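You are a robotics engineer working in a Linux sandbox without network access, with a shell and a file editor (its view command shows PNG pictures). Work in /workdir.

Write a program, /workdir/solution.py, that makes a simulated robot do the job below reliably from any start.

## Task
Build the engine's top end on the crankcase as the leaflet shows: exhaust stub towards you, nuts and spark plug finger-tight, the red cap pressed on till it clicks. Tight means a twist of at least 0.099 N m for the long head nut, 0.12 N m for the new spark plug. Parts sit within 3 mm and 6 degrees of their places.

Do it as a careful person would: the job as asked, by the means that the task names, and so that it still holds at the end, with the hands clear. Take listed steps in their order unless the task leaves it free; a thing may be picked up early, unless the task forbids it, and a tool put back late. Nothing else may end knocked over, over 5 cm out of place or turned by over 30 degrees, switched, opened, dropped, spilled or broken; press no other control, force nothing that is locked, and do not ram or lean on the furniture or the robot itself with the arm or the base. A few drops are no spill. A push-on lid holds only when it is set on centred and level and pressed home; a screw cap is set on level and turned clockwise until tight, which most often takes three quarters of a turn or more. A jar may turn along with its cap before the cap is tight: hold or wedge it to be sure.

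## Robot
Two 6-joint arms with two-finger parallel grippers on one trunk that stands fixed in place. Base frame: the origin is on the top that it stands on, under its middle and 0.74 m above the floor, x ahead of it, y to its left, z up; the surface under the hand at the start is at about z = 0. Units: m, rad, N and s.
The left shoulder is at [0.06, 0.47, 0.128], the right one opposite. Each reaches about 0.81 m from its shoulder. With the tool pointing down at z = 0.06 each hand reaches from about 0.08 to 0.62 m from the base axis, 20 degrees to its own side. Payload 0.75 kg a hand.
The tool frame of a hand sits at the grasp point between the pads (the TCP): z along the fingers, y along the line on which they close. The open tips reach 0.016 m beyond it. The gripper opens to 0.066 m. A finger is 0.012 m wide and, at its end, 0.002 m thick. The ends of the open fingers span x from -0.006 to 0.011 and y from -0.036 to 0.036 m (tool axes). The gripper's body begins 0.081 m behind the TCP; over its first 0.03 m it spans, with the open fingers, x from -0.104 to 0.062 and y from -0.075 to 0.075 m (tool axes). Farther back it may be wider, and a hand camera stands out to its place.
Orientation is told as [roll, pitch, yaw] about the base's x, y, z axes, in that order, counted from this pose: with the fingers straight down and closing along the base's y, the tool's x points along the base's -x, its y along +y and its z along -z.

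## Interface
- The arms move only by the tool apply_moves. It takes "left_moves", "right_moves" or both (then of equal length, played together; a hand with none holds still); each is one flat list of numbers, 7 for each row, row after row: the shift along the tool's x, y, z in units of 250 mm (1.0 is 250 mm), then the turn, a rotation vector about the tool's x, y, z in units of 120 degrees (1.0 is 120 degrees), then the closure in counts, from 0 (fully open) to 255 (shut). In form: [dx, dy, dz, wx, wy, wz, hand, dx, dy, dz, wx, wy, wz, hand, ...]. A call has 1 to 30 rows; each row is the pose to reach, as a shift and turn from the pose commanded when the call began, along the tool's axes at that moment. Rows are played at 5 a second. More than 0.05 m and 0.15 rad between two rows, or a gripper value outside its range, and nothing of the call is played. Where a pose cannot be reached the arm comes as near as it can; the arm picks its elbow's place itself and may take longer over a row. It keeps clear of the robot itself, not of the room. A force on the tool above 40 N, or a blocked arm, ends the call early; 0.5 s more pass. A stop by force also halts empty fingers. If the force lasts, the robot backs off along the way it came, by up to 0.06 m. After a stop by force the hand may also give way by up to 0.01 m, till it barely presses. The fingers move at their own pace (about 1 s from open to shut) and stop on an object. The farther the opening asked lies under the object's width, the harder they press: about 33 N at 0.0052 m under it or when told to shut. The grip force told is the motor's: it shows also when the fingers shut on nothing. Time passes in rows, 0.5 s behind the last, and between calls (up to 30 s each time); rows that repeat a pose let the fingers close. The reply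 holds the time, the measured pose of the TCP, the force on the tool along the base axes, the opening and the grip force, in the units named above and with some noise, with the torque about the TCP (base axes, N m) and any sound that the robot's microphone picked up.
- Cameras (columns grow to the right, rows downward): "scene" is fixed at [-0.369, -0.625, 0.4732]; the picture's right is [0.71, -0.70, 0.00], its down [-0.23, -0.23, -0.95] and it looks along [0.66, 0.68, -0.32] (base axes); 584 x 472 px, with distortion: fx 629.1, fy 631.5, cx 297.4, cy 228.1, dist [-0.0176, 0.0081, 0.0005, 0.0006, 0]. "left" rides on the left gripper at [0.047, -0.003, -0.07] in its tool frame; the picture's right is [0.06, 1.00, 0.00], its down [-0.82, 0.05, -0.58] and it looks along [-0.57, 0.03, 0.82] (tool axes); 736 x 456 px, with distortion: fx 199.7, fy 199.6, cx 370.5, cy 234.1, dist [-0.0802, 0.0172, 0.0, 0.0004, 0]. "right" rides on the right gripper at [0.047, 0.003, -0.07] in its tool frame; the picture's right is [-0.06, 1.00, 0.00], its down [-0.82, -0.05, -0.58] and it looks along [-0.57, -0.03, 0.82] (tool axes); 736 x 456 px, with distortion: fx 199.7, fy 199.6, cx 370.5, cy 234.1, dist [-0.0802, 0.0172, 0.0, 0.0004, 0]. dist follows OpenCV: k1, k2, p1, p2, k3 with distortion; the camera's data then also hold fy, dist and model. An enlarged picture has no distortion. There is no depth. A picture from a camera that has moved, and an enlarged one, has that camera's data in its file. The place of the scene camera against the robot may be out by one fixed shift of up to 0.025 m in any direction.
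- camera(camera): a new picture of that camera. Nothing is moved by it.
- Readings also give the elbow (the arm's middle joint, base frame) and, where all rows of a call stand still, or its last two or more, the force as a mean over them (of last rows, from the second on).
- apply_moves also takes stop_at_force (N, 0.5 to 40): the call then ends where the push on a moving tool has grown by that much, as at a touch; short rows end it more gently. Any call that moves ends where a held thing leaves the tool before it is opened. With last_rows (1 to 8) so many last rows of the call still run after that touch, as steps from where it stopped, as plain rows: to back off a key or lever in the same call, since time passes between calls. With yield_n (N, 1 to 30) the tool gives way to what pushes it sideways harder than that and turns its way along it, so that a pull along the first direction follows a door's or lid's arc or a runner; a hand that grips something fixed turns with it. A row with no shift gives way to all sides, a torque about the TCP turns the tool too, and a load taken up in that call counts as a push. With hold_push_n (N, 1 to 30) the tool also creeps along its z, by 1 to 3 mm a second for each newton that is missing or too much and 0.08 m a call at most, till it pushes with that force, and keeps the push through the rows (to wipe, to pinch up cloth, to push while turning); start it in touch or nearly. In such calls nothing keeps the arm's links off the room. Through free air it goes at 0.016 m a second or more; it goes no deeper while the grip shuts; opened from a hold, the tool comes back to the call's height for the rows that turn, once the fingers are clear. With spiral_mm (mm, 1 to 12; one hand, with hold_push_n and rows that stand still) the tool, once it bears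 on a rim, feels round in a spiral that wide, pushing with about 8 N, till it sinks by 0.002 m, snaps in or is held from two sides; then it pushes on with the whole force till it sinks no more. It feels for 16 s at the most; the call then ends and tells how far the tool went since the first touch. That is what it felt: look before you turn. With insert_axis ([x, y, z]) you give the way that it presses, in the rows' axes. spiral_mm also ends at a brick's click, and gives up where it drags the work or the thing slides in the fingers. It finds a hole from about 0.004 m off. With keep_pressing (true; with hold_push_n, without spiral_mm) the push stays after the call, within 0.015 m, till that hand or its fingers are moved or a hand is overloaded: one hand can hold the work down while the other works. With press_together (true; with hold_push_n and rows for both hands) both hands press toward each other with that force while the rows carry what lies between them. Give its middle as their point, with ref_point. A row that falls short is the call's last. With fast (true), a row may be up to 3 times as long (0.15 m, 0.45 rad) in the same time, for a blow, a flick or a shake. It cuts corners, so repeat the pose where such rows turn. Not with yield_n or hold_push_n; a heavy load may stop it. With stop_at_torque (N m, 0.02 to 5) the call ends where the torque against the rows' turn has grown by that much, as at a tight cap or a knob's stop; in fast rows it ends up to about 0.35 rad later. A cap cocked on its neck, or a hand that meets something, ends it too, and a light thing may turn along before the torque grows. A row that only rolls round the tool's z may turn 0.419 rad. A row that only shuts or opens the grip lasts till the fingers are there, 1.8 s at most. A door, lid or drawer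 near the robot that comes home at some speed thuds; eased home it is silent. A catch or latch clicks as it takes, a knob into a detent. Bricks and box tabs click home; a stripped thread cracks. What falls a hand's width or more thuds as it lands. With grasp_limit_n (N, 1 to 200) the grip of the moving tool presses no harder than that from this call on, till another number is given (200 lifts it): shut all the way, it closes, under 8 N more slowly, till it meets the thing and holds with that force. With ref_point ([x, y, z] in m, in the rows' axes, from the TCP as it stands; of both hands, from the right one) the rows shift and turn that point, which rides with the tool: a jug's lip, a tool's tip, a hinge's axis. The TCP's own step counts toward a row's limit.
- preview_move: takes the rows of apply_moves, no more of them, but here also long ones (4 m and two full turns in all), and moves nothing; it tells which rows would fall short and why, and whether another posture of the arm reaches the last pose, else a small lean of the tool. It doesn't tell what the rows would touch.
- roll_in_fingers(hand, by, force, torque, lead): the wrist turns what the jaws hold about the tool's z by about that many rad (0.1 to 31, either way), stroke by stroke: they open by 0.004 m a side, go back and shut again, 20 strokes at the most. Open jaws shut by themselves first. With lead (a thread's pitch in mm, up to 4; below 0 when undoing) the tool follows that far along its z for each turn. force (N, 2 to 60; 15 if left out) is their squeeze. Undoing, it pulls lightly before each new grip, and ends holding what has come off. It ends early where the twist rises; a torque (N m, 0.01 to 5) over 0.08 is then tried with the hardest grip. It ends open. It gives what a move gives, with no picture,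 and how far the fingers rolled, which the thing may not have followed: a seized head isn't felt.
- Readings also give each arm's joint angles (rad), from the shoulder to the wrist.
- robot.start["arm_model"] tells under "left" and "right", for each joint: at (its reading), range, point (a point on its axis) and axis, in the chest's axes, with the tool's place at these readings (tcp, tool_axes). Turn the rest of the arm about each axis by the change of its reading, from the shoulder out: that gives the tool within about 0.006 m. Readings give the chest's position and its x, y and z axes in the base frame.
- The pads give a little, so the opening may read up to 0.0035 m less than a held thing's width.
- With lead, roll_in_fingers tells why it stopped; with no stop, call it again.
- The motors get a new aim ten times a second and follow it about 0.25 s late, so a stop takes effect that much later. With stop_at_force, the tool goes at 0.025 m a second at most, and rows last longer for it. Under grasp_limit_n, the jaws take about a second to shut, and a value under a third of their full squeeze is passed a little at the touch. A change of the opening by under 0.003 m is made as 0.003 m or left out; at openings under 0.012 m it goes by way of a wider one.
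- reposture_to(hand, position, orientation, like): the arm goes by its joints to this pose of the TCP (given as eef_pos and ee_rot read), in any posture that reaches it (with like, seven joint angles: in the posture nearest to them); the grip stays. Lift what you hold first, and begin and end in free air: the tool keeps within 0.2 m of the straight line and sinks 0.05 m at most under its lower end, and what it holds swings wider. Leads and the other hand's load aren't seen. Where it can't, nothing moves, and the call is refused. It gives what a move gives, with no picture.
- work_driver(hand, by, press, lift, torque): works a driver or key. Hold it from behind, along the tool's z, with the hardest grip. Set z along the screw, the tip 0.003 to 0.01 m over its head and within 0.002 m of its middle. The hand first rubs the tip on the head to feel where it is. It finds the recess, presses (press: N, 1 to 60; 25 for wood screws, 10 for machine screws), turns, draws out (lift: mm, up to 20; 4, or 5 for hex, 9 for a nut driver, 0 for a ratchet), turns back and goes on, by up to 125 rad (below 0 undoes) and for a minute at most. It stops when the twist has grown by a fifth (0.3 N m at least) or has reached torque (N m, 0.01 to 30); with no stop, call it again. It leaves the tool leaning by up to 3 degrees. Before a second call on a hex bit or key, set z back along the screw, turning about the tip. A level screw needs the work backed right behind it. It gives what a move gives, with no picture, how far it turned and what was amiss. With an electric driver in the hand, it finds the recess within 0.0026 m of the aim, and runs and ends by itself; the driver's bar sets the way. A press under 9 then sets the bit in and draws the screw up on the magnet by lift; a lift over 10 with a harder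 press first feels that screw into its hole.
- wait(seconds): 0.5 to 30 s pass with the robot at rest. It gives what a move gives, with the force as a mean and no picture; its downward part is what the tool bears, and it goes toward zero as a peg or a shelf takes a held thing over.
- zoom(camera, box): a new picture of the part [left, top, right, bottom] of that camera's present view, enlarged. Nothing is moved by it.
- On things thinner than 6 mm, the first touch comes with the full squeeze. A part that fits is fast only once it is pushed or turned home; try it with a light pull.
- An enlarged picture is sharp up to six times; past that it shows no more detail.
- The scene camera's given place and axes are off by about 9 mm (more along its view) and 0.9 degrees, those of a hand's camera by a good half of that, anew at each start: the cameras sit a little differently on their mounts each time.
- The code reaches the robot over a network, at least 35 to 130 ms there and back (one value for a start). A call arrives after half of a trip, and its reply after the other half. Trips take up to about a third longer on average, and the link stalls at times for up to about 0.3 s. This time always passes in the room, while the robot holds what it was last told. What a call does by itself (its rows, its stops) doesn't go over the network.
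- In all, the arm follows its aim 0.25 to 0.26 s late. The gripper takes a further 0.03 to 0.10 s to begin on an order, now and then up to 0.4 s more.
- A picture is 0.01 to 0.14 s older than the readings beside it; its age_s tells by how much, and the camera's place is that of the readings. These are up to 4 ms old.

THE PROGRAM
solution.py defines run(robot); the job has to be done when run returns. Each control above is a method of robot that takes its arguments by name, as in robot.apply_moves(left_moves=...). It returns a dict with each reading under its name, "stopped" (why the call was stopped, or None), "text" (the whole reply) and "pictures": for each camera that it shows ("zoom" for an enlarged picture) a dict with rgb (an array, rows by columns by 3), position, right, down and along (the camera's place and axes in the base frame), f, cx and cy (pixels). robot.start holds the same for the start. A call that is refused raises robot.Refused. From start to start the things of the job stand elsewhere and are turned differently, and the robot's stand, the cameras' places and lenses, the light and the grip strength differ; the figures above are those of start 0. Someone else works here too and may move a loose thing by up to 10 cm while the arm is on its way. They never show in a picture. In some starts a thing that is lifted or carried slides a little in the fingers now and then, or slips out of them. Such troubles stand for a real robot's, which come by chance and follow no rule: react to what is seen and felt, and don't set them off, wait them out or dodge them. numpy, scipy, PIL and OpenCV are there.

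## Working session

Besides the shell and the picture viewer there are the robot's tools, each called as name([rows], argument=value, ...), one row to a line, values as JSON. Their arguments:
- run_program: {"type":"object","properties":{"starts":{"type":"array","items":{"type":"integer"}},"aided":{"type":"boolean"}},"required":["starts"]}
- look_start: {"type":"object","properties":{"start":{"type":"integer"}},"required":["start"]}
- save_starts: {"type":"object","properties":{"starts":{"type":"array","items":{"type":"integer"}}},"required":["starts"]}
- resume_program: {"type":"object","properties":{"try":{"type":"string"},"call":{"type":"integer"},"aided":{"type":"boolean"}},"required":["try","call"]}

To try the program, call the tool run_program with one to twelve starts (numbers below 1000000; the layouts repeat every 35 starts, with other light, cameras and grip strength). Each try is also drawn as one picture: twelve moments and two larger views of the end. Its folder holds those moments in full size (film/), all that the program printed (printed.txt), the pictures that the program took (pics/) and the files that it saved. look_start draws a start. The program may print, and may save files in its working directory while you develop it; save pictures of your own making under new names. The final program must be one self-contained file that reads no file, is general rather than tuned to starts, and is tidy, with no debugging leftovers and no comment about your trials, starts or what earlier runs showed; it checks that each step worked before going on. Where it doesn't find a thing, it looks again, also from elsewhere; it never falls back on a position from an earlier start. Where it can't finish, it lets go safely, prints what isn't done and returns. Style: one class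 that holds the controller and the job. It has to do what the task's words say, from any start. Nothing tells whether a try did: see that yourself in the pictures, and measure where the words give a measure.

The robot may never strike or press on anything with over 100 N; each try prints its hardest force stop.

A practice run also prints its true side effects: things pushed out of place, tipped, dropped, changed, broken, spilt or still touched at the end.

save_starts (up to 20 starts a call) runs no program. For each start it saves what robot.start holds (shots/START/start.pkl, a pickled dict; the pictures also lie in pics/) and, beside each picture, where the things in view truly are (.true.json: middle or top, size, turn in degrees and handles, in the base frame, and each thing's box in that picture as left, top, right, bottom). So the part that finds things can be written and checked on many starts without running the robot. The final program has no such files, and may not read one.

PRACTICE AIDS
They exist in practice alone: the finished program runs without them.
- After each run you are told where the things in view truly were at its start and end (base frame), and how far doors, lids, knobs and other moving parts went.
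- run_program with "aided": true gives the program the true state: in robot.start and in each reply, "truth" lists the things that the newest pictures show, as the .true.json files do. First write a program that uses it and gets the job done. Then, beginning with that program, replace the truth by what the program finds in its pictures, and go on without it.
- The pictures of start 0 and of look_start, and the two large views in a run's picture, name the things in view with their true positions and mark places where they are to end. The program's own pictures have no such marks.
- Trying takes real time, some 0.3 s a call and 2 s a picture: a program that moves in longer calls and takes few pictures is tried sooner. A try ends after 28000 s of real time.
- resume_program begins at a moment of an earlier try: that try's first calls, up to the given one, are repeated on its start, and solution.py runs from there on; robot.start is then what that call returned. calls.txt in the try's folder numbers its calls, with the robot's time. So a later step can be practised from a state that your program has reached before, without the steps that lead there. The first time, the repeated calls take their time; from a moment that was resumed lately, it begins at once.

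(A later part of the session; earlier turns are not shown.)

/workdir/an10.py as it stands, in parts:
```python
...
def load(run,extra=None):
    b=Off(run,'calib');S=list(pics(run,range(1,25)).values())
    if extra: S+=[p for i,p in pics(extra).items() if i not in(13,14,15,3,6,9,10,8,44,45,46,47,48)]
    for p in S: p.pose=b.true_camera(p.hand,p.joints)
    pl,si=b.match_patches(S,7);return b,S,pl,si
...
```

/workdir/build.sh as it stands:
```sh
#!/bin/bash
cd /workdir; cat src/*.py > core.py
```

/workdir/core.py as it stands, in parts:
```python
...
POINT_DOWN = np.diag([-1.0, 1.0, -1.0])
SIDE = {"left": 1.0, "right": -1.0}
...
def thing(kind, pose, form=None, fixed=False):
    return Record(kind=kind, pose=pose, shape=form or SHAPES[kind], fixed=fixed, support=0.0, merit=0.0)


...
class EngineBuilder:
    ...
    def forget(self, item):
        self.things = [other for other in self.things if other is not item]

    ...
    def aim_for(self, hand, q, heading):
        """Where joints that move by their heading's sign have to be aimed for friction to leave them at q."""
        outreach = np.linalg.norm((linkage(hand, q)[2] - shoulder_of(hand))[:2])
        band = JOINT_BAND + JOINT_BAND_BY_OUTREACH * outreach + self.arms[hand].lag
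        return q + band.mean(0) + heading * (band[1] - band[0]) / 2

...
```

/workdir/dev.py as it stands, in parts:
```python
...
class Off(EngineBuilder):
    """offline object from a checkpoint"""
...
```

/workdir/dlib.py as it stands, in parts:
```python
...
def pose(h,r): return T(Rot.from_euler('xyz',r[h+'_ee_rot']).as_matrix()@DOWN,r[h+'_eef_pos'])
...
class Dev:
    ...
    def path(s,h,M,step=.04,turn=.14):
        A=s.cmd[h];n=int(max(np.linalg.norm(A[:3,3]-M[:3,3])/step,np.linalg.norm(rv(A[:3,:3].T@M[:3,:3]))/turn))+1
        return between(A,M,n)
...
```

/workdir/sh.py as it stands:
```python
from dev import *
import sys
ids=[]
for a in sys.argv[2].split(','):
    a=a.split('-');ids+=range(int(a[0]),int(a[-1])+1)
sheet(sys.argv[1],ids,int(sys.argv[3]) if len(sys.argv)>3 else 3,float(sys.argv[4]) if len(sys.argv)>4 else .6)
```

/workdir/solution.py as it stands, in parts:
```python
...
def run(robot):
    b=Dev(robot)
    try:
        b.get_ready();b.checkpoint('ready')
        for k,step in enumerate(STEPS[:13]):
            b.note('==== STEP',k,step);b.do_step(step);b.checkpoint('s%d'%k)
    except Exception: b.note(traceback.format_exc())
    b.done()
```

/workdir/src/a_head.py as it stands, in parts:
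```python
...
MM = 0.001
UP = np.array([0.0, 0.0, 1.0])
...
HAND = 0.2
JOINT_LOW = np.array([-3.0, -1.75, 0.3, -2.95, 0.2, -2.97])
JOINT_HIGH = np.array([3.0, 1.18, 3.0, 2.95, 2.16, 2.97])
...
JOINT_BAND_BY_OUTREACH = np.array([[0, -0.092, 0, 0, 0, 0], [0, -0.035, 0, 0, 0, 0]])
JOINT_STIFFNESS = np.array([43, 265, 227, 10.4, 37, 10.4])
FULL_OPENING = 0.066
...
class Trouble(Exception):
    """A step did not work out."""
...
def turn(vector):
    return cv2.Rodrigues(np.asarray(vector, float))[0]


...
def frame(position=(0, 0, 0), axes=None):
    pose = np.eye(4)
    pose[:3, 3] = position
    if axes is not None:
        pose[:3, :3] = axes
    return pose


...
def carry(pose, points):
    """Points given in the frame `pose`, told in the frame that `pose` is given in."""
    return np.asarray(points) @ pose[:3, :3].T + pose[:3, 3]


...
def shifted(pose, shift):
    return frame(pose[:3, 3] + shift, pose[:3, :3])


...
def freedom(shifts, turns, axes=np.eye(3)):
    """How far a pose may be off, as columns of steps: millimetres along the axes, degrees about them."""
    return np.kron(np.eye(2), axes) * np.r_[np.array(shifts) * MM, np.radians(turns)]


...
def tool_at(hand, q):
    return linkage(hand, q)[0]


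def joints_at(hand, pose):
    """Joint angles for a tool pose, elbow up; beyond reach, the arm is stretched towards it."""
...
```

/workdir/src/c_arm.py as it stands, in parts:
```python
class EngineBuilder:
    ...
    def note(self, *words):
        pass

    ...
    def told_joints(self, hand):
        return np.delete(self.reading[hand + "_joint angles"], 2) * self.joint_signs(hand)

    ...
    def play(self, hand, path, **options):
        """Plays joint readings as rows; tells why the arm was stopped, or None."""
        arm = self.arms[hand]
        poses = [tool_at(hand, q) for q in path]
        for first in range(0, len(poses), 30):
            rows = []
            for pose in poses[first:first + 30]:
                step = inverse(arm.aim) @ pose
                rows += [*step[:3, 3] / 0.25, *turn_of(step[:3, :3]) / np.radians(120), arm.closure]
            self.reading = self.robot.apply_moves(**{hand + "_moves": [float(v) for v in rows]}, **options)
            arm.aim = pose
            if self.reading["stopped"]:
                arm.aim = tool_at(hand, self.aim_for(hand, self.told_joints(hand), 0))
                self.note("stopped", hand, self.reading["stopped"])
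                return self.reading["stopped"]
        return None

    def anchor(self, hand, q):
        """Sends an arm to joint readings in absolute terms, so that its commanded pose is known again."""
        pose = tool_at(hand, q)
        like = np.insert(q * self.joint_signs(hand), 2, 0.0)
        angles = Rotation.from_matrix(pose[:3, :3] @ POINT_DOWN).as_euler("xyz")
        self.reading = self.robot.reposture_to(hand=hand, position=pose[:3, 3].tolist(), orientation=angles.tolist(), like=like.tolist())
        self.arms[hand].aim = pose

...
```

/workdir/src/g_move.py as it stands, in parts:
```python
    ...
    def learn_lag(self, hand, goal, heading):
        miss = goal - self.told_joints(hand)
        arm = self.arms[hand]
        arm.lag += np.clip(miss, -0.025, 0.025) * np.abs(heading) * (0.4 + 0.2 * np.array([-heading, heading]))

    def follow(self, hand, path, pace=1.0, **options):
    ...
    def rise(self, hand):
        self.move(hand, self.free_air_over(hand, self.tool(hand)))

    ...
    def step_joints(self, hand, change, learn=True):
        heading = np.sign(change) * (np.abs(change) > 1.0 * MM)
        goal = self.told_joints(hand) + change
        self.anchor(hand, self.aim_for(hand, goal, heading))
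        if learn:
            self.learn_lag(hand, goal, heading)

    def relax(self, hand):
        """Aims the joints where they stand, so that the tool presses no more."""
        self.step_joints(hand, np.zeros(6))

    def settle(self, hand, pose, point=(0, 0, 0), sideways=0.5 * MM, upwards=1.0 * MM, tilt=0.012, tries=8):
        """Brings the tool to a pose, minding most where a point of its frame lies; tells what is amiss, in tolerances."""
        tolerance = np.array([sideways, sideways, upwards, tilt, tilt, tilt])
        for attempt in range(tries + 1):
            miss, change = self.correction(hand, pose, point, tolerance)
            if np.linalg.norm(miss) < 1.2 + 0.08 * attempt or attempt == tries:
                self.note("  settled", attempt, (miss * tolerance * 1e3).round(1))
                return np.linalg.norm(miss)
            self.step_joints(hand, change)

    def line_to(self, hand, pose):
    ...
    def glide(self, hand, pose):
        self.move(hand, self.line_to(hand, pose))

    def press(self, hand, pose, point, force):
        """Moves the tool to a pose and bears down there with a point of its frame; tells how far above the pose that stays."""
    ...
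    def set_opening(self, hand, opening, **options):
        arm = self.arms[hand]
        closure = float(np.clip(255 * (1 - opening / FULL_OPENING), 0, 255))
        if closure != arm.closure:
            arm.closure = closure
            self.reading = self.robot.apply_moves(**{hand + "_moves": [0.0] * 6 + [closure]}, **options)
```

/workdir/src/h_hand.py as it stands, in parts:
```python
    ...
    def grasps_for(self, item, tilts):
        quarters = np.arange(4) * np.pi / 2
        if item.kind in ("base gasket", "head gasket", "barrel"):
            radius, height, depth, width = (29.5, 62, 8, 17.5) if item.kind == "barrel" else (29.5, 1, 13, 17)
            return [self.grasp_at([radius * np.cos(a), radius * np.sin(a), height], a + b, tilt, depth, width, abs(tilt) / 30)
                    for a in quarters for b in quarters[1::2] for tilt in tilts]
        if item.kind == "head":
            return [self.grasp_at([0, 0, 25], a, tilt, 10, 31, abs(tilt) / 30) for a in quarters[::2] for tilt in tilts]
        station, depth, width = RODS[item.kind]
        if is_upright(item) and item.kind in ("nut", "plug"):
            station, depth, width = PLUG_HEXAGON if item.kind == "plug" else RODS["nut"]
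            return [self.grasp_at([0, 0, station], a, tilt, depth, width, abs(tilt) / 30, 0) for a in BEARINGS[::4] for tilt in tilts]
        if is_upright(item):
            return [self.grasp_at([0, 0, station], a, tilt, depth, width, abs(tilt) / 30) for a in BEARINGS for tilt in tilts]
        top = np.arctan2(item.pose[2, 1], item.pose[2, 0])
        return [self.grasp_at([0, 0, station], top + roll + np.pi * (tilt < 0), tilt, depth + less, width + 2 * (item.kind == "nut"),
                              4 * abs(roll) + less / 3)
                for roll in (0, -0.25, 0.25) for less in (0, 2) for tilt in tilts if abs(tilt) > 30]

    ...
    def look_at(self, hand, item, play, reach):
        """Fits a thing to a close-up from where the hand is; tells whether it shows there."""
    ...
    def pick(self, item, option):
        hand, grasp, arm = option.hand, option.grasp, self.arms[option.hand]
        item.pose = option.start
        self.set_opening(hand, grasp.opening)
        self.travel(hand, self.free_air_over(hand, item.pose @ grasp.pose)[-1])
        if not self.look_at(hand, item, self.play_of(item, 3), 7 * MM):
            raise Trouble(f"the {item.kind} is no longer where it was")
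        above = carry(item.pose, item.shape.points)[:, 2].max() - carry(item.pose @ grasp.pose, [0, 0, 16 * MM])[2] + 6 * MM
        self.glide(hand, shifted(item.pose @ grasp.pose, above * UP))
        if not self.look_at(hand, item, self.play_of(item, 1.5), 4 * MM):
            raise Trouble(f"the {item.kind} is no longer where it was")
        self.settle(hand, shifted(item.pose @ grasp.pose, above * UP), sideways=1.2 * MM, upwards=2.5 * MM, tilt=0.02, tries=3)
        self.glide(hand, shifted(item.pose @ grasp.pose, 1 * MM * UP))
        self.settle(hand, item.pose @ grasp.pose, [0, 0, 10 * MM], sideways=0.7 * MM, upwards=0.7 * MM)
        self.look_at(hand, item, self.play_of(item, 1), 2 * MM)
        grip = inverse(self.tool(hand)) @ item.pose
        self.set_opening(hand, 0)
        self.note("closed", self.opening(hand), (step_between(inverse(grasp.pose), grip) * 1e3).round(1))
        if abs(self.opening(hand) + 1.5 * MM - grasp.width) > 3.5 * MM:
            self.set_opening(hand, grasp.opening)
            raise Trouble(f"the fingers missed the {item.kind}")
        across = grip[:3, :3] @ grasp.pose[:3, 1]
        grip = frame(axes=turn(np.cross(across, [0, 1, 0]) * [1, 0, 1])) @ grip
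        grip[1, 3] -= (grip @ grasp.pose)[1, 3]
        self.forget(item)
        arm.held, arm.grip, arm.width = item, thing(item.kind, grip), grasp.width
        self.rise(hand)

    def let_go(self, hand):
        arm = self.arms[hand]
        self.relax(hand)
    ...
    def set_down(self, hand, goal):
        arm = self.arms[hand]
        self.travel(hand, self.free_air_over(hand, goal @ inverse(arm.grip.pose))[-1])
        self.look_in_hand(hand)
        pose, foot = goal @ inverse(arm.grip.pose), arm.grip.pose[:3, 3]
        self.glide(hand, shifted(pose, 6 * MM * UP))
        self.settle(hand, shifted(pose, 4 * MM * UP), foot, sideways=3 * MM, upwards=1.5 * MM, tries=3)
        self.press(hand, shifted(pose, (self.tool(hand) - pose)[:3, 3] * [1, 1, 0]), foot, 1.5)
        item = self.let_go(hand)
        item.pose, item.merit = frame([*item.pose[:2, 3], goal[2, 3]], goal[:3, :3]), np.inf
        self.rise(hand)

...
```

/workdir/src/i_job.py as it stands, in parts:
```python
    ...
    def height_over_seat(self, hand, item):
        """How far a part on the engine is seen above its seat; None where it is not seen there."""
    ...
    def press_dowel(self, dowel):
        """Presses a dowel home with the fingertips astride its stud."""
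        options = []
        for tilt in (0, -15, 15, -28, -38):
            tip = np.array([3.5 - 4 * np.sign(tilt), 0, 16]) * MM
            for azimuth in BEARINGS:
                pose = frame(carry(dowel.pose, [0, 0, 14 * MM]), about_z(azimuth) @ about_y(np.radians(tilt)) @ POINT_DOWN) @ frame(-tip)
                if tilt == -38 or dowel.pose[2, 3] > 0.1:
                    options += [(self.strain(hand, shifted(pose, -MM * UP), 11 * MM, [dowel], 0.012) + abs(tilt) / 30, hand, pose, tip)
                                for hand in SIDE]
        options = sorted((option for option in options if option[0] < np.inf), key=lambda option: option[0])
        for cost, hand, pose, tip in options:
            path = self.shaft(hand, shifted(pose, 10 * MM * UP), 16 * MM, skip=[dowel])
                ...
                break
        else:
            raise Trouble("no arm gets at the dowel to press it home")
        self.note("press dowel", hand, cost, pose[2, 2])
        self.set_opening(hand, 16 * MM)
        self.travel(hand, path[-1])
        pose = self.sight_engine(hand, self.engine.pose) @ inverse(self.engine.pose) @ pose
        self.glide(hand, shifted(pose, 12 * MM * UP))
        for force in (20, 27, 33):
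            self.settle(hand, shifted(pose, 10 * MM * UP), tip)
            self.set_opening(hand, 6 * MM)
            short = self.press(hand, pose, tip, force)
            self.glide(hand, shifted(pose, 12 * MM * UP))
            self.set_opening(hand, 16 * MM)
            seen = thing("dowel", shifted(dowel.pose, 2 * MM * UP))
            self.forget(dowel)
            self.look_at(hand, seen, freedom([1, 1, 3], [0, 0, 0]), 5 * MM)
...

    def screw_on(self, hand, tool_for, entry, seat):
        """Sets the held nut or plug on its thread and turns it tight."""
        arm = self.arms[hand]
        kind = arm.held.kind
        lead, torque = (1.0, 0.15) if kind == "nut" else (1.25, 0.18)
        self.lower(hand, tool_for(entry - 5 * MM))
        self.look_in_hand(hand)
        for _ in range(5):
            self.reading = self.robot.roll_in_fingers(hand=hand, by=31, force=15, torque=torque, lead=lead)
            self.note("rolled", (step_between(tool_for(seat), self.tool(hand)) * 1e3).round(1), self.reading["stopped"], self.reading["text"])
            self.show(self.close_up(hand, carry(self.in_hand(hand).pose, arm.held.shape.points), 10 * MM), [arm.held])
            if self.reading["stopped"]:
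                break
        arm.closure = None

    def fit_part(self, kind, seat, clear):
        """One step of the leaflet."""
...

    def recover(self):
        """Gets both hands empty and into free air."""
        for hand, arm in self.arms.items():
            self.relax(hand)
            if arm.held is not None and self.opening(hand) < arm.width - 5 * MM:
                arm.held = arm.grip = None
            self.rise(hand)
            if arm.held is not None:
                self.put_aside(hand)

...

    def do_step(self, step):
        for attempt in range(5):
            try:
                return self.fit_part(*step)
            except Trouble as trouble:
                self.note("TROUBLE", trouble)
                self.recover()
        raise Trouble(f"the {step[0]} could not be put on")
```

```bash
cd /workdir && cat > an38.py <<'E'
from dev import *
import sys
run=sys.argv[1];C=pickle.load(open(f'runs/{run}/calls.pkl','rb'));b=Off(run,'ready');aim={};t=0
for c in C:
    a=c['args'];t0=t;t=c['reply'].get('t',t)
    if c['name']=='reposture_to': aim[a['hand']]=frame(a['position'],Rotation.from_euler('xyz',a['orientation']).as_matrix()@POINT_DOWN)
    if c['name']=='apply_moves':
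        for h in SIDE:
            if h+'_moves' in a and h in aim:
                R=np.array(a[h+'_moves']).reshape(-1,7);P=[aim[h]@frame(r[:3]*.25,turn(r[3:6]*np.radians(120))) for r in R];aim[h]=P[-1]
                b.reading=c['reply'];q=b.told_joints(h);Q=np.array([joints_at(h,p) for p in P]);dq=Q[-1]-b.aim_for(h,q,0)
                if c['reply']['stopped']: aim[h]=tool_at(h,q)
                elif Q[:,2].min()<float(sys.argv[2]): print(c['n'],h,len(R),'%.1fs'%(t-t0),'q3 min %.2f last %.2f'%(Q[:,2].min(),Q[-1,2]),'q',q.round(2),'dq',(dq*1e3).round(),[l for l in c['reply']['text'].split('\n') if 'short' in l or 'reach' in l])
E
for s in 0 1 14; do python an38.py 022_start$s 0.8; done
```

```text
92 right 5 1.7s q3 min 0.33 last 0.33 q [ 0.9   0.94  0.3  -0.99  2.12 -1.52] dq [  3. -11.  42.  11. -13.  33.] []
94 right 7 2.5s q3 min 0.53 last 1.70 q [ 1.29  0.1   1.69 -0.9   1.47 -1.32] dq [  6. -21.  11.  -1.  -0.   6.] []
99 right 3 1.2s q3 min 0.77 last 0.77 q [1.21 0.6  0.79 0.84 1.94 1.5 ] dq [  1.  30. -21.  14.  10.   6.] []
101 right 4 1.8s q3 min 0.51 last 0.51 q [0.9  0.82 0.52 0.86 1.89 1.59] dq [ 0. 23. -8.  8. -2.  8.] []
103 right 9 2.5s q3 min 0.54 last 0.82 q [0.74 0.66 0.82 0.65 1.07 2.19] dq [ -6. -26.   8.   1.  -1.   5.] []
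116 right 30 6.7s q3 min 0.67 last 0.67 q [ 1.19  0.61  0.71 -0.04  1.78 -1.16] dq [  6.  39. -34.  -0.  17.  -2.] []
119 right 3 1.5s q3 min 0.74 last 0.79 q [ 1.19  0.6   0.79 -0.04  1.72 -1.15] dq [  4. -18.  -1.   5.   2.   5.] []
129 right 11 2.8s q3 min 0.76 last 0.76 q [ 1.19  0.59  0.78 -0.04  1.74 -1.15] dq [ -1.  26. -17.   3.  11.  -1.] []
179 right 21 4.9s q3 min 0.68 last 0.68 q [ 1.19  0.61  0.7  -0.04  1.79 -1.15] dq [  2.  31. -14.  -2.   5.  -4.] []
182 right 4 1.8s q3 min 0.73 last 0.80 q [ 1.19  0.6   0.79 -0.04  1.72 -1.15] dq [  4. -25.  12.   1.  -5.   8.] []
194 right 1 0.8s q3 min 0.78 last 0.78 q [ 1.19  0.6   0.8  -0.04  1.72 -1.15] dq [  0.  24. -16.   6.  11.   2.] []
206 right 11 2.8s q3 min 0.75 last 0.75 q [ 1.19  0.59  0.78 -0.03  1.73 -1.14] dq [ -0.  28. -23.   2.  16.   1.] []
313 right 18 4.4s q3 min 0.21 last 0.21 q [1.15 0.79 0.3  0.   1.58 0.81] dq [  2. 143. -90.  -1.  43.   2.] ['right hand out of reach, approached as far as the arm can: row 17 (row 17: the arm is stretched; short by 0.009 m and 0.017 rad)']
315 right 30 6.8s q3 min 0.24 last 0.47 q [1.11 0.72 0.56 0.03 1.43 0.79] dq [  1. 139. -84.  -4.  42.   3.] []
316 right 13 3.3s q3 min 0.31 last 0.31 q [1.08 0.91 0.42 0.01 1.52 0.79] dq [  -0.  149. -105.   -9.   53.    4.] []
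321 right 4 1.4s q3 min 0.40 last 0.40 q [ 1.05  1.05  0.42 -0.04  1.52  0.81] dq [ -1.  30. -14.  -3.  11.   1.] []
331 right 1 1.1s q3 min 0.44 last 0.44 q [ 1.03  1.06  0.43 -0.05  1.52  0.8 ] dq [-1. 14. 14. -4. -9. -0.] []
332 right 1 1.0s q3 min 0.44 last 0.44 q [ 1.03  1.06  0.43 -0.06  1.53  0.8 ] dq [ -1.   8.  21.  -2. -15.  -0.] []
336 right 6 1.8s q3 min 0.20 last 0.34 q [1.09 0.94 0.28 0.02 1.59 0.8 ] dq [  2. -39.  68.   3. -39.   1.] []
337 right 18 4.5s q3 min 0.42 last 1.86 q [ 0.01 -0.56  1.85 -0.04  1.73  0.03] dq [  0. -17.  13.  -2.   1.   6.] []
376 right 4 1.5s q3 min 0.75 last 0.75 q [0.69 0.64 0.77 0.67 1.1  2.14] dq [  1.  24. -11.  -3.  -5.   8.] []
92 right 4 1.5s q3 min 0.73 last 0.73 q [0.43 0.69 0.75 0.82 1.95 1.36] dq [  5.  28. -17.  11.  -7.  11.] []
98 right 6 1.9s q3 min 0.75 last 0.75 q [1.21 0.6  0.77 0.84 2.   1.42] dq [  2.  27. -15.  10.   5.   5.] []
100 right 4 1.5s q3 min 0.49 last 0.49 q [0.9  0.82 0.52 0.86 1.96 1.51] dq [ -3.  32. -26.  11.  -1.   9.] []
102 right 9 2.4s q3 min 0.53 last 0.81 q [0.74 0.66 0.81 0.65 1.14 2.1 ] dq [ -3. -20.   4.  -3.  -7.   9.] []
181 left 14 3.5s q3 min 0.74 last 0.74 q [-1.02  0.58  0.75  0.02  1.82 -0.21] dq [-3. 24. -7.  1.  2.  0.] []
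184 left 3 1.3s q3 min 0.78 last 0.83 q [-1.02  0.57  0.82  0.02  1.76 -0.21] dq [  1. -21.  11.   2.  -9.   1.] []
193 left 12 3.1s q3 min 0.78 last 0.78 q [-1.02  0.58  0.8   0.02  1.78 -0.22] dq [  2.  21. -15.  -1.   7.  -1.] []
98 right 7 2.0s q3 min 0.76 last 0.76 q [1.2  0.57 0.82 0.85 1.98 1.48] dq [  5.  46. -48.   7.  18.   9.] []
100 right 4 1.5s q3 min 0.51 last 0.51 q [0.9  0.8  0.55 0.86 1.93 1.57] dq [ -5.  36. -41.  15.   8.  17.] []
102 right 9 2.4s q3 min 0.54 last 0.82 q [0.73 0.65 0.84 0.66 1.11 2.16] dq [  1. -16. -15.  -9.   2.  21.] []
181 right 10 2.8s q3 min 0.70 last 0.70 q [ 1.14  0.61  0.71 -0.03  1.83  1.94] dq [-5. 19. -1.  1.  3. -2.] []
184 right 3 1.3s q3 min 0.74 last 0.79 q [ 1.14  0.59  0.79 -0.03  1.77  1.93] dq [ -1. -25.  12.   1.  -5.  -6.] []
196 right 2 1.0s q3 min 0.78 last 0.78 q [ 1.14  0.59  0.8  -0.03  1.76  1.93] dq [  1.  24. -12.   1.   4.   1.] []
205 right 11 2.8s q3 min 0.76 last 0.76 q [ 1.14  0.6   0.76 -0.03  1.8   1.92] dq [ 1. 18.  6.  2. -5.  1.] []
206 right 1 0.8s q3 min 0.76 last 0.76 q [ 1.14  0.6   0.76 -0.03  1.79  1.92] dq [-1. 18.  8.  2. -3.  1.] []
207 right 26 5.9s q3 min 0.75 last 1.49 q [ 0.95  0.22  1.5   0.55  1.06 -1.08] dq [-2. 18.  1.  8. -7. -0.] []
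251 left 15 4.0s q3 min 0.72 last 0.72 q [-1.2   0.62  0.71 -0.02  1.82 -1.23] dq [-4.  8. 10.  2. -1. -4.] []
254 left 11 2.9s q3 min 0.77 last 1.17 q [-1.14  0.36  1.16 -0.01  1.64 -1.18] dq [  6. -25.  17.  -2.  -7.   5.] []
```

```bash
cd /workdir && cat > ed.py <<'E'
def sub(p,a,b):
    p='/workdir/src/'+p;s=open(p).read();assert a in s,(p,a);open(p,'w').write(s.replace(a,b))
def between(p,a,b,new):
    p='/workdir/src/'+p;s=open(p).read();i=s.index(a);j=s.index(b,i) if b else len(s);open(p,'w').write(s[:i]+new+s[j:])
E
python - <<'E'
from ed import *
sub('a_head.py','[43, 265, 227, 10.4, 37, 10.4]','[130, 263, 350, 68, 250, 20]')
sub('a_head.py','[-3.0, -1.75, 0.3, -2.95, 0.2, -2.97]','[-3.0, -1.75, 0.42, -2.95, 0.2, -2.97]')
sub('g_move.py','''        arm.lag += np.clip(miss, -0.025, 0.025) * np.abs(heading) * (0.4 + 0.2 * np.array([-heading, heading]))
''','''        arm.lag = np.clip(arm.lag + miss * np.abs(heading) * (0.4 + 0.2 * np.array([-heading, heading])), -0.016, 0.016)
''')
sub('g_move.py','''            self.step_joints(hand, change)
''','''            if np.abs(change).max() > 0.08:
                self.glide(hand, pose)
            else:
                self.step_joints(hand, change)
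''')
sub('c_arm.py','''                return self.reading["stopped"]
        return None
''','''                return self.reading["stopped"]
            if "out of reach" in self.reading["text"]:
                self.note("OUT OF REACH", path[-1])
                self.anchor(hand, self.aim_for(hand, self.told_joints(hand), 0))
                return "out of reach"
        return None
''')
sub('h_hand.py','(29.5, 62, 8, 17.5)','(30, 62, 8, 21.5)')
between('i_job.py','        for force in (20, 27, 33):','    def screw_on','''        for force in (18, 25, 32):
            self.settle(hand, shifted(pose, 10 * MM * UP), tip)
            self.set_opening(hand, 6 * MM)
            short = self.press(hand, pose, tip, force)
            self.relax(hand)
            self.set_opening(hand, 16 * MM)
            self.glide(hand, shifted(pose, 12 * MM * UP))
            seen = thing("dowel", shifted(dowel.pose, 2 * MM * UP))
            self.forget(dowel)
            self.look_at(hand, seen, freedom([1, 1, 3], [0, 0, 0]), 5 * MM)
            self.things.append(dowel)
            self.note("dowel", short, (seen.pose - dowel.pose)[:3, 3] * 1e3)
            if (seen.pose - dowel.pose)[2, 3] < 1.8 * MM and short < 2 * MM:
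                break
        self.rise(hand)

''')
sub('i_job.py','tip = np.array([3.5 - 4 * np.sign(tilt), 0, 16]) * MM','tip = np.array([3.5 - 4 * np.sign(tilt), 0, 16]) * MM')
between('i_job.py','        self.rise(hand)\n        if kind == "dowel":','    def recover','''        self.rise(hand)
        return item, hand

''')
between('i_job.py','    def do_step',None,'''    def do_step(self, kind, seat, clear):
        for attempt in range(5):
            try:
                if not any(item.fixed and np.allclose(item.pose[:3, 3], carry(self.engine.pose, np.array(seat) * MM)) and item.kind == kind for item in self.things):
                    item, hand = self.fit_part(kind, seat, clear)
                item = [item for item in self.things if item.fixed][-1]
                if kind == "dowel":
                    self.press_dowel(item)
                elif attempt == 0:
                    self.height_over_seat(hand, item)
                return
            except Trouble as trouble:
                self.note("TROUBLE", trouble)
                self.recover()
        raise Trouble(f"the {kind} could not be put on")
''')
sub('i_job.py','''        item = self.let_go(hand)
        item.pose, item.fixed''','''        item = self.let_go(hand)
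        item.pose, item.fixed''')
E
./build.sh; sed -i 's/b.do_step(step)/b.do_step(*step)/' solution.py; cat > lg.sh <<'E'
#!/bin/bash
# lg.sh RUN FROMSTEP [TOSTEP] [exclude regex]
awk -v a="$2" -v b="${3:-99}" '/==== STEP/{for(i=1;i<=NF;i++) if($i=="STEP") k=$(i+1)} k!="" && k>=a && k<=b' /workdir/runs/$1/log.txt | grep -vE "found|CHECKPOINT|${4:-settled}" | sed -E 's/ +/ /g; s/\[ /[/g; s/ \]/]/g' | cut -c1-${W:-150}
E
chmod +x lg.sh
```

```text
(no output)
```

run_program(starts=[0,1,14])

```text
start 0: the program ran to its end; ended at 398 s after 259 calls; force stops 2, the hardest at 40 N; side effects: engine barrel is still touched; picture: runs/023_start0/film.png
truly, at the start (base frame, m): grey base gasket middle [0.278, 0.267, 0.016], turned -87.0 degrees; copper head gasket middle [0.417, 0.292, 0.016], turned -96.0 degrees; black cylinder barrel middle [0.407, 0.161, 0.035], turned -60.0 degrees; finned cylinder head middle [0.221, 0.113, 0.015], turned 30.0 degrees; hollow dowel middle [0.28, -0.286, 0.016], turned -11.0 degrees; thick washer middle [0.308, -0.162, 0.021], turned -90.0 degrees; hollow dowel middle [0.507, -0.248, 0.007], turned -25.0 degrees; thick washer middle [0.308, -0.206, 0.021], turned -90.0 degrees; hollow dowel middle [0.149, -0.197, 0.007], turned 147.0 degrees; thick washer middle [0.308, -0.25, 0.021], turned -90.0 degrees; thick washer middle [0.308, -0.294, 0.021], turned -90.0 degrees; long head nut middle [0.196, -0.006, 0.007], turned 144.0 degrees; long head nut middle [0.416, -0.022, 0.007], turned -150.0 degrees; long head nut middle [0.418, -0.271, 0.016], turned -54.0 degrees; long head nut middle [0.494, -0.027, 0.007], turned 122.0 degrees; new spark plug middle [0.171, -0.117, 0.01], turned 60.0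 degrees
truly, at the end (base frame, m): grey base gasket middle [0.295, -0.03, 0.069], turned 0.0 degrees; copper head gasket middle [0.417, 0.292, 0.016], turned -96.0 degrees; black cylinder barrel middle [0.331, -0.024, 0.215], turned -88.0 degrees; finned cylinder head middle [0.221, 0.113, 0.015], turned 30.0 degrees; hollow dowel middle [0.323, -0.058, 0.068], turned -35.0 degrees; thick washer middle [0.308, -0.162, 0.021], turned -90.0 degrees; hollow dowel middle [0.267, -0.002, 0.069], turned -171.0 degrees; thick washer middle [0.308, -0.206, 0.021], turned -90.0 degrees; hollow dowel middle [0.149, -0.197, 0.007], turned 147.0 degrees; thick washer middle [0.308, -0.25, 0.021], turned -90.0 degrees; hollow dowel middle [0.365, 0.035, 0.007], turned -58.0 degrees; thick washer middle [0.308, -0.294, 0.021], turned -90.0 degrees; long head nut middle [0.196, -0.006, 0.007], turned 144.0 degrees; long head nut middle [0.416, -0.022, 0.007], turned -150.0 degrees; long head nut middle [0.418, -0.271, 0.016], turned -115.0 degrees; long head nut middle [0.494, -0.027, 0.007], turned 122.0 degrees

start 1: the program ran to its end; ended at 837 s after 610 calls; force stops 0; side effects: engine washer0 is still touched; picture: runs/023_start1/film.png
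truly, at the start (base frame, m): grey base gasket middle [0.207, 0.34, 0.016], turned -94.0 degrees; copper head gasket middle [0.391, 0.396, 0.016], turned -121.0 degrees; black cylinder barrel middle [0.374, 0.252, 0.035], turned -179.0 degrees; finned cylinder head middle [0.106, 0.041, 0.015], turned -88.0 degrees; hollow dowel middle [0.173, 0.039, 0.007], turned 158.0 degrees; thick washer middle [0.305, -0.052, 0.021], turned -87.0 degrees; hollow dowel middle [0.411, 0.043, 0.007], turned 113.0 degrees; thick washer middle [0.308, -0.096, 0.021], turned -87.0 degrees; hollow dowel middle [0.416, 0.072, 0.007], turned -134.0 degrees; thick washer middle [0.31, -0.14, 0.021], turned -87.0 degrees; hollow dowel middle [0.216, 0.119, 0.007], turned -67.0 degrees; thick washer middle [0.313, -0.184, 0.021], turned -87.0 degrees; long head nut middle [0.225, -0.278, 0.007], turned -103.0 degrees; long head nut middle [0.305, -0.247, 0.007], turned -85.0 degrees; long head nut middle [0.246, -0.105, 0.016], turned 106.0 degrees; long head nut middle [0.571, -0.106, 0.007], turned -101.0 degrees
truly, at the end (base frame, m): grey base gasket middle [0.295, 0.07, 0.069], turned 90.0 degrees; copper head gasket middle [0.295, 0.074, 0.158], turned -2.0 degrees; black cylinder barrel middle [0.28, 0.07, 0.105], turned -90.0 degrees; finned cylinder head middle [0.227, 0.485, 0.015], turned 121.0 degrees; thick washer middle [0.325, 0.044, 0.193], turned -70.0 degrees; hollow dowel middle [0.323, 0.042, 0.068], turned 54.0 degrees; thick washer middle [0.322, -0.105, 0.011], turned -155.0 degrees; hollow dowel middle [0.323, 0.042, 0.14], turned -139.0 degrees; thick washer middle [0.267, 0.098, 0.149], turned -147.0 degrees; hollow dowel middle [0.267, 0.098, 0.139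], turned 156.0 degrees; thick washer middle [0.313, -0.183, 0.021], turned -87.0 degrees; long head nut middle [0.225, -0.278, 0.007], turned -103.0 degrees; long head nut middle [0.305, -0.247, 0.007], turned -85.0 degrees; long head nut middle [0.247, -0.103, 0.016], turned -176.0 degrees; long head nut middle [0.571, -0.106, 0.007], turned -101.0 degrees; new spark plug middle [0.196, 0.191, 0.01], turned -125.0 degrees

start 14: the program ran to its end; ended at 369 s after 247 calls; force stops 2, the hardest at 40 N; side effects: engine barrel is still touched; engine barrel does not stay where it was left; picture: runs/023_start14/film.png
truly, at the start (base frame, m): grey base gasket middle [0.129, 0.285, 0.016], turned -94.0 degrees; copper head gasket middle [0.414, 0.33, 0.016], turned -85.0 degrees; black cylinder barrel middle [0.355, 0.189, 0.035], turned 128.0 degrees; finned cylinder head middle [0.352, 0.054, 0.015], turned -71.0 degrees; hollow dowel middle [0.098, -0.081, 0.007], turned 147.0 degrees; thick washer middle [0.258, -0.112, 0.021], turned -90.0 degrees; hollow dowel middle [0.256, 0.188, 0.007], turned 44.0 degrees; thick washer middle [0.258, -0.156, 0.021], turned -90.0 degrees; hollow dowel middle [0.18, 0.086, 0.005], turned 72.0 degrees; thick washer middle [0.258, -0.2, 0.021], turned -90.0 degrees; hollow dowel middle [0.137, -0.176, 0.007], turned -65.0 degrees; thick washer middle [0.258, -0.244, 0.021], turned -90.0 degrees; long head nut middle [0.26, -0.341, 0.007], turned 94.0 degrees; long head nut middle [0.147, 0.053, 0.007], turned 131.0 degrees; long head nut middle [0.361, -0.326, 0.007], turned -89.0 degrees; long head nut middle [0.108, -0.318, 0.007], turned 64.0 degrees
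truly, at the end (base frame, m): grey base gasket middle [0.245, 0.021, 0.069], turned 0.0 degrees; copper head gasket middle [0.414, 0.33, 0.016], turned -85.0 degrees; black cylinder barrel middle [0.232, -0.034, 0.223], turned -79.0 degrees; finned cylinder head middle [0.352, 0.054, 0.015], turned -71.0 degrees; hollow dowel middle [0.273, -0.008, 0.068], turned 119.0 degrees; thick washer middle [0.258, -0.112, 0.021], turned -90.0 degrees; hollow dowel middle [0.217, 0.048, 0.068], turned -153.0 degrees; thick washer middle [0.258, -0.156, 0.021], turned -90.0 degrees; hollow dowel middle [0.18, 0.086, 0.005], turned 72.0 degrees; thick washer middle [0.258, -0.2, 0.021], turned -90.0 degrees; hollow dowel middle [0.137, -0.176, 0.007], turned -65.0 degrees; thick washer middle [0.258, -0.244, 0.021], turned -90.0 degrees; long head nut middle [0.26, -0.341, 0.007], turned 94.0 degrees; long head nut middle [0.147, 0.053, 0.007], turned 131.0 degrees; long head nut middle [0.361, -0.326, 0.007], turned -89.0 degrees; long head nut middle [0.108, -0.318, 0.007], turned 64.0 degrees
```

```bash
cd /workdir && ./lg.sh 023_start1 3 8 "settled|look |studs|examine" | head -70; echo; ./lg.sh 023_start0 3 3 | tail -22
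```

```text
[228 p75] ==== STEP 3 ('barrel', (0, 0, 70), 0)
[231 p76] plan barrel left 0.37 81 [-0.6 0.3 1.7 0.02 1.15 0.96] [-1. 0.3 1.46 0.02 1.39 -0.98]
[240 p79] closed 0.0202 [0.2 -0.6 1.4 0.5 0.9 1.3]
[253 p81] lowered [-0.1 -1.1 0.6] [12.2, -20.8, 2.8]
[254 p81] pressed 3 [0.3 -0.8 5.1] [-0.5, -2.2, 17.0] None
[255 p81] pressed 12 [1.3 -0.5 5.3] [2.3, -3.5, 24.4] None
[256 p81] pressed 24 [0.9 0.1 3.8] [2.2, -4.8, 27.0] None
[261 p83] over seat barrel True -0.2
[261 p83] ==== STEP 4 ('dowel', (-28, 28, 133), 9)
[264 p84] plan dowel left 3.15 168 [-1.28 0.22 2.06 0.34 0.76 1.92] [-0.93 0.21 1.55 -0.25 1.37 -1.64]
[277 p87] closed 0.0085 [0.1 -0.3 0.5 0.1 -0.1 0.2]
[296 p90] lowered [0.1 -0.3 2.6] [0.9, 0.0, 6.3]
[297 p90] down [0.3 0.3 -1.3 1.3 -3.2 -0.4]
[300 p90] press dowel left 2.288769539639276 -1.0
[308 p91] pressed 18 [0. -0.2 -1.7] [3.0, -4.6, 24.3] None
[312 p92] dowel -0.001742813982451935 [0.1025 0.1473 -0.0209]
[313 p92] ==== STEP 5 ('dowel', (28, -28, 133), 9)
[316 p93] plan dowel left 2.05 168 [-0.84 0.75 1.12 0.02 1.29 -1.6] [-1.02 0.53 1.02 0.02 1.6 -1.78]
[328 p96] closed 0.0087 [-0.1 0.4 -0. -4.1 6.8 -0.1]
[343 p99] lowered [-0.5 -0.1 -0.3] [11.7, -17.8, 6.6]
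[344 p99] down [0.3 0.4 10.7 -18.7 -11.7 0.2]
[347 p99] press dowel left 2.407128889257453 -1.0
[356 p100] pressed 18 [0.9 0. -2.2] [-1.1, -0.4, 19.5] None
[360 p101] dowel -0.0021700631966231343 [0.0739 -0.0607 0.3523]
[361 p101] ==== STEP 6 ('head gasket', (0, 0, 140), 4)
[364 p102] plan head gasket left 1.79 56 [-0.26 0.23 1.98 0.02 0.95 1.89] [-1. 0.3 1.41 0.02 1.45 -0.98]
[375 p105] closed 0.0156 [-0. -0.1 0.9 -3.9 -1.4 1.]
[384 p107] lowered [-0.4 -0. 0.] [6.6, -11.9, 3.6]
[385 p107] down [-0.3 -0.4 -0.2 4.8 2.5 -1.2]
[390 p109] over seat head gasket True -1.2
[390 p109] ==== STEP 7 ('head', (0, 0, 142), 0)
[393 p110] plan head left 1.83 14 [-1.45 0.4 1.69 0.02 1.07 -1.46] [-1.04 0.38 1.22 0.02 1.55 -1.01]
[401 p113] closed 0.0315 [-0.1 -0.4 0.6 1.3 -2.6 -1.7]
[416 p115] lowered [-0.9 -0.6 3.1] [4.7, -9.0, 3.7]
[417 p115] pressed 3 [0.8 0. 0.8] [3.7, -6.5, 15.8] None
[418 p115] pressed 12 [0.8 0. 0.8] [-2.9, 3.9, 14.0] None
[419 p115] pressed 24 [-0.6 0.4 -8.5] [-1.0, 1.9, 16.9] None
[424 p117] over seat head False 2.0
[424 p117] ==== STEP 8 ('washer', (-28, 28, 160.5), 4)
[428 p118] plan washer left 4.9 408 [-1.28 0.87 0.98 0.44 0.81 -0.74] [-0.82 0.01 1.85 -0.59 1.02 1.28]
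[432 p119] TROUBLE the washer is no longer where it was
[439 p120] plan washer left 4.94 408 [-1.28 0.87 0.98 0.44 0.81 -0.74] [-0.82 0.01 1.85 -0.59 1.02 1.28]
[444 p122] TROUBLE the washer is no longer where it was
[490 p141] board 0.79 0.57 [0.341 -0.1155 -0.0004] 0.67575806
[492 p142] plan washer left 4.72 408 [-1.28 0.85 1.02 0.45 0.79 2.38] [-0.81 0.01 1.86 -0.59 1.02 -1.84]
[502 p145] closed 0.015 [0.1 -0.3 0.6 4.6 -0.2 1.1]
[511 p148] lowered [0.5 -0.3 -0.2] [1.9, -0.2, 5.5]
[512 p148] down [0. 0.3 5.7 -11.6 -7.8 3.4]

 b.note('==== STEP',k,step);b.do_step(*step);b.checkpoint('s%d'%k)
 ~~~~~~~~~^^^^^^^
 File "/workdir/core.py", line 1711, in do_step
 self.recover()
 ~~~~~~~~~~~~^^
 File "/workdir/core.py", line 1675, in recover
 self.put_aside(hand)
 ~~~~~~~~~~~~~~^^^^^^
 File "/workdir/core.py", line 1683, in put_aside
 return self.set_down(hand, goals[np.argmin(costs)])
 ~~~~~~~~~~~~~^^^^^^^^^^^^^^^^^^^^^^^^^^^^^^^
 File "/workdir/core.py", line 1475, in set_down
 self.travel(hand, self.free_air_over(hand, goal @ inverse(arm.grip.pose))[-1])
 ~~~~~~~~~~~^^^^^^^^^^^^^^^^^^^^^^^^^^^^^^^^^^^^^^^^^^^^^^^^^^^^^^^^^^^^^^^^^^^
 File "/workdir/core.py", line 1222, in travel
 self.move(hand, self.route(hand, self.told_joints(hand), goal))
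 ~~~~~~~~~^^^^^^^^^^^^^^^^^^^^^^^^^^^^^^^^^^^^^^^^^^^^^^^^^^^^^^
 File "/workdir/core.py", line 1217, in move
 raise Trouble(f"the {hand} arm was stopped: {stopped}")
core.Trouble: the left arm was stopped: stopped in row 3 (left hand): the force on the tool passed its limit at 40 N (the readings are from after the 

[259 p80] done
```

```bash
cd /workdir && python sh.py 023_start1 107-118 4 .55; grep -E "^\[(24[0-9]|25[0-9]) " runs/023_start0/log.txt | cut -c1-170;  grep -E "^\[(23[0-9]|24[0-9]) " runs/023_start14/log.txt | cut -c1-170 | tail
```

```text
[242 p76] look barrel 0.45 [ 0.5  1.4  0.6  0.   0.  -0.6]
[244 p77] look barrel 0.47 [-0.3  0.2 -1.   0.   0.   0.3]
[245 p77]   settled 1 [ 1.   0.1 -0.4  2.2 -6.9 -4.4]
[249 p77]   settled 3 [ 0.2 -0.2  0.1 -4.6 -6.2  2.1]
[250 p78] look barrel 0.52 [ 0.7 -0.6  1.1  0.   0.   0.8]
[251 p78] closed 0.0205 [-1.8  0.6 -0.8 -4.  -7.  -1.8]
[254 p79] look barrel 0.53 [  0.8   1.   -0.6 -28.6  10.1  33.6]
[255 p80] studs 0.57 [ 0.7 -0.6  0.5  0.  -0.1  0.1]
[256 p80] stopped left stopped in row 6 (left hand): the force on the tool passed its limit at 40 N (the readings are from after the stop); the commanded pose is now the 
[256 p80] TROUBLE the left arm was stopped: stopped in row 6 (left hand): the force on the tool passed its limit at 40 N (the readings are from after the stop); the comma
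[259 p80] stopped left stopped in row 3 (left hand): the force on the tool passed its limit at 40 N (the readings are from after the stop); the commanded pose is now the 
[259 p80] Traceback (most recent call last):
[259 p80] done
[236 p77]   settled 0 [-0.4  0.3 -0.2  1.3  2.4  4.8]
[237 p78] look barrel 0.68 [ 0.   0.1 -0.2  0.   0.   0. ]
[238 p78] closed 0.0202 [ 0.3  0.7  0.3 -2.5  1.2 -4.8]
[242 p79] look barrel 0.65 [ 0.4 -0.9  0.9 10.5 -7.7  5.8]
[243 p80] studs 0.51 [-0.9 -0.7  0.3 -0.1  0.3  3.4]
[244 p80] stopped left stopped in row 3 (left hand): the force on the tool passed its limit at 40 N (the readings are from after the stop); the commanded pose is now the 
[244 p80] TROUBLE the left arm was stopped: stopped in row 3 (left hand): the force on the tool passed its limit at 40 N (the readings are from after the stop); the comma
[247 p80] stopped left stopped in row 3 (left hand): the force on the tool passed its limit at 40 N (the readings are from after the stop); the commanded pose is now the 
[247 p80] Traceback (most recent call last):
[247 p80] done
```

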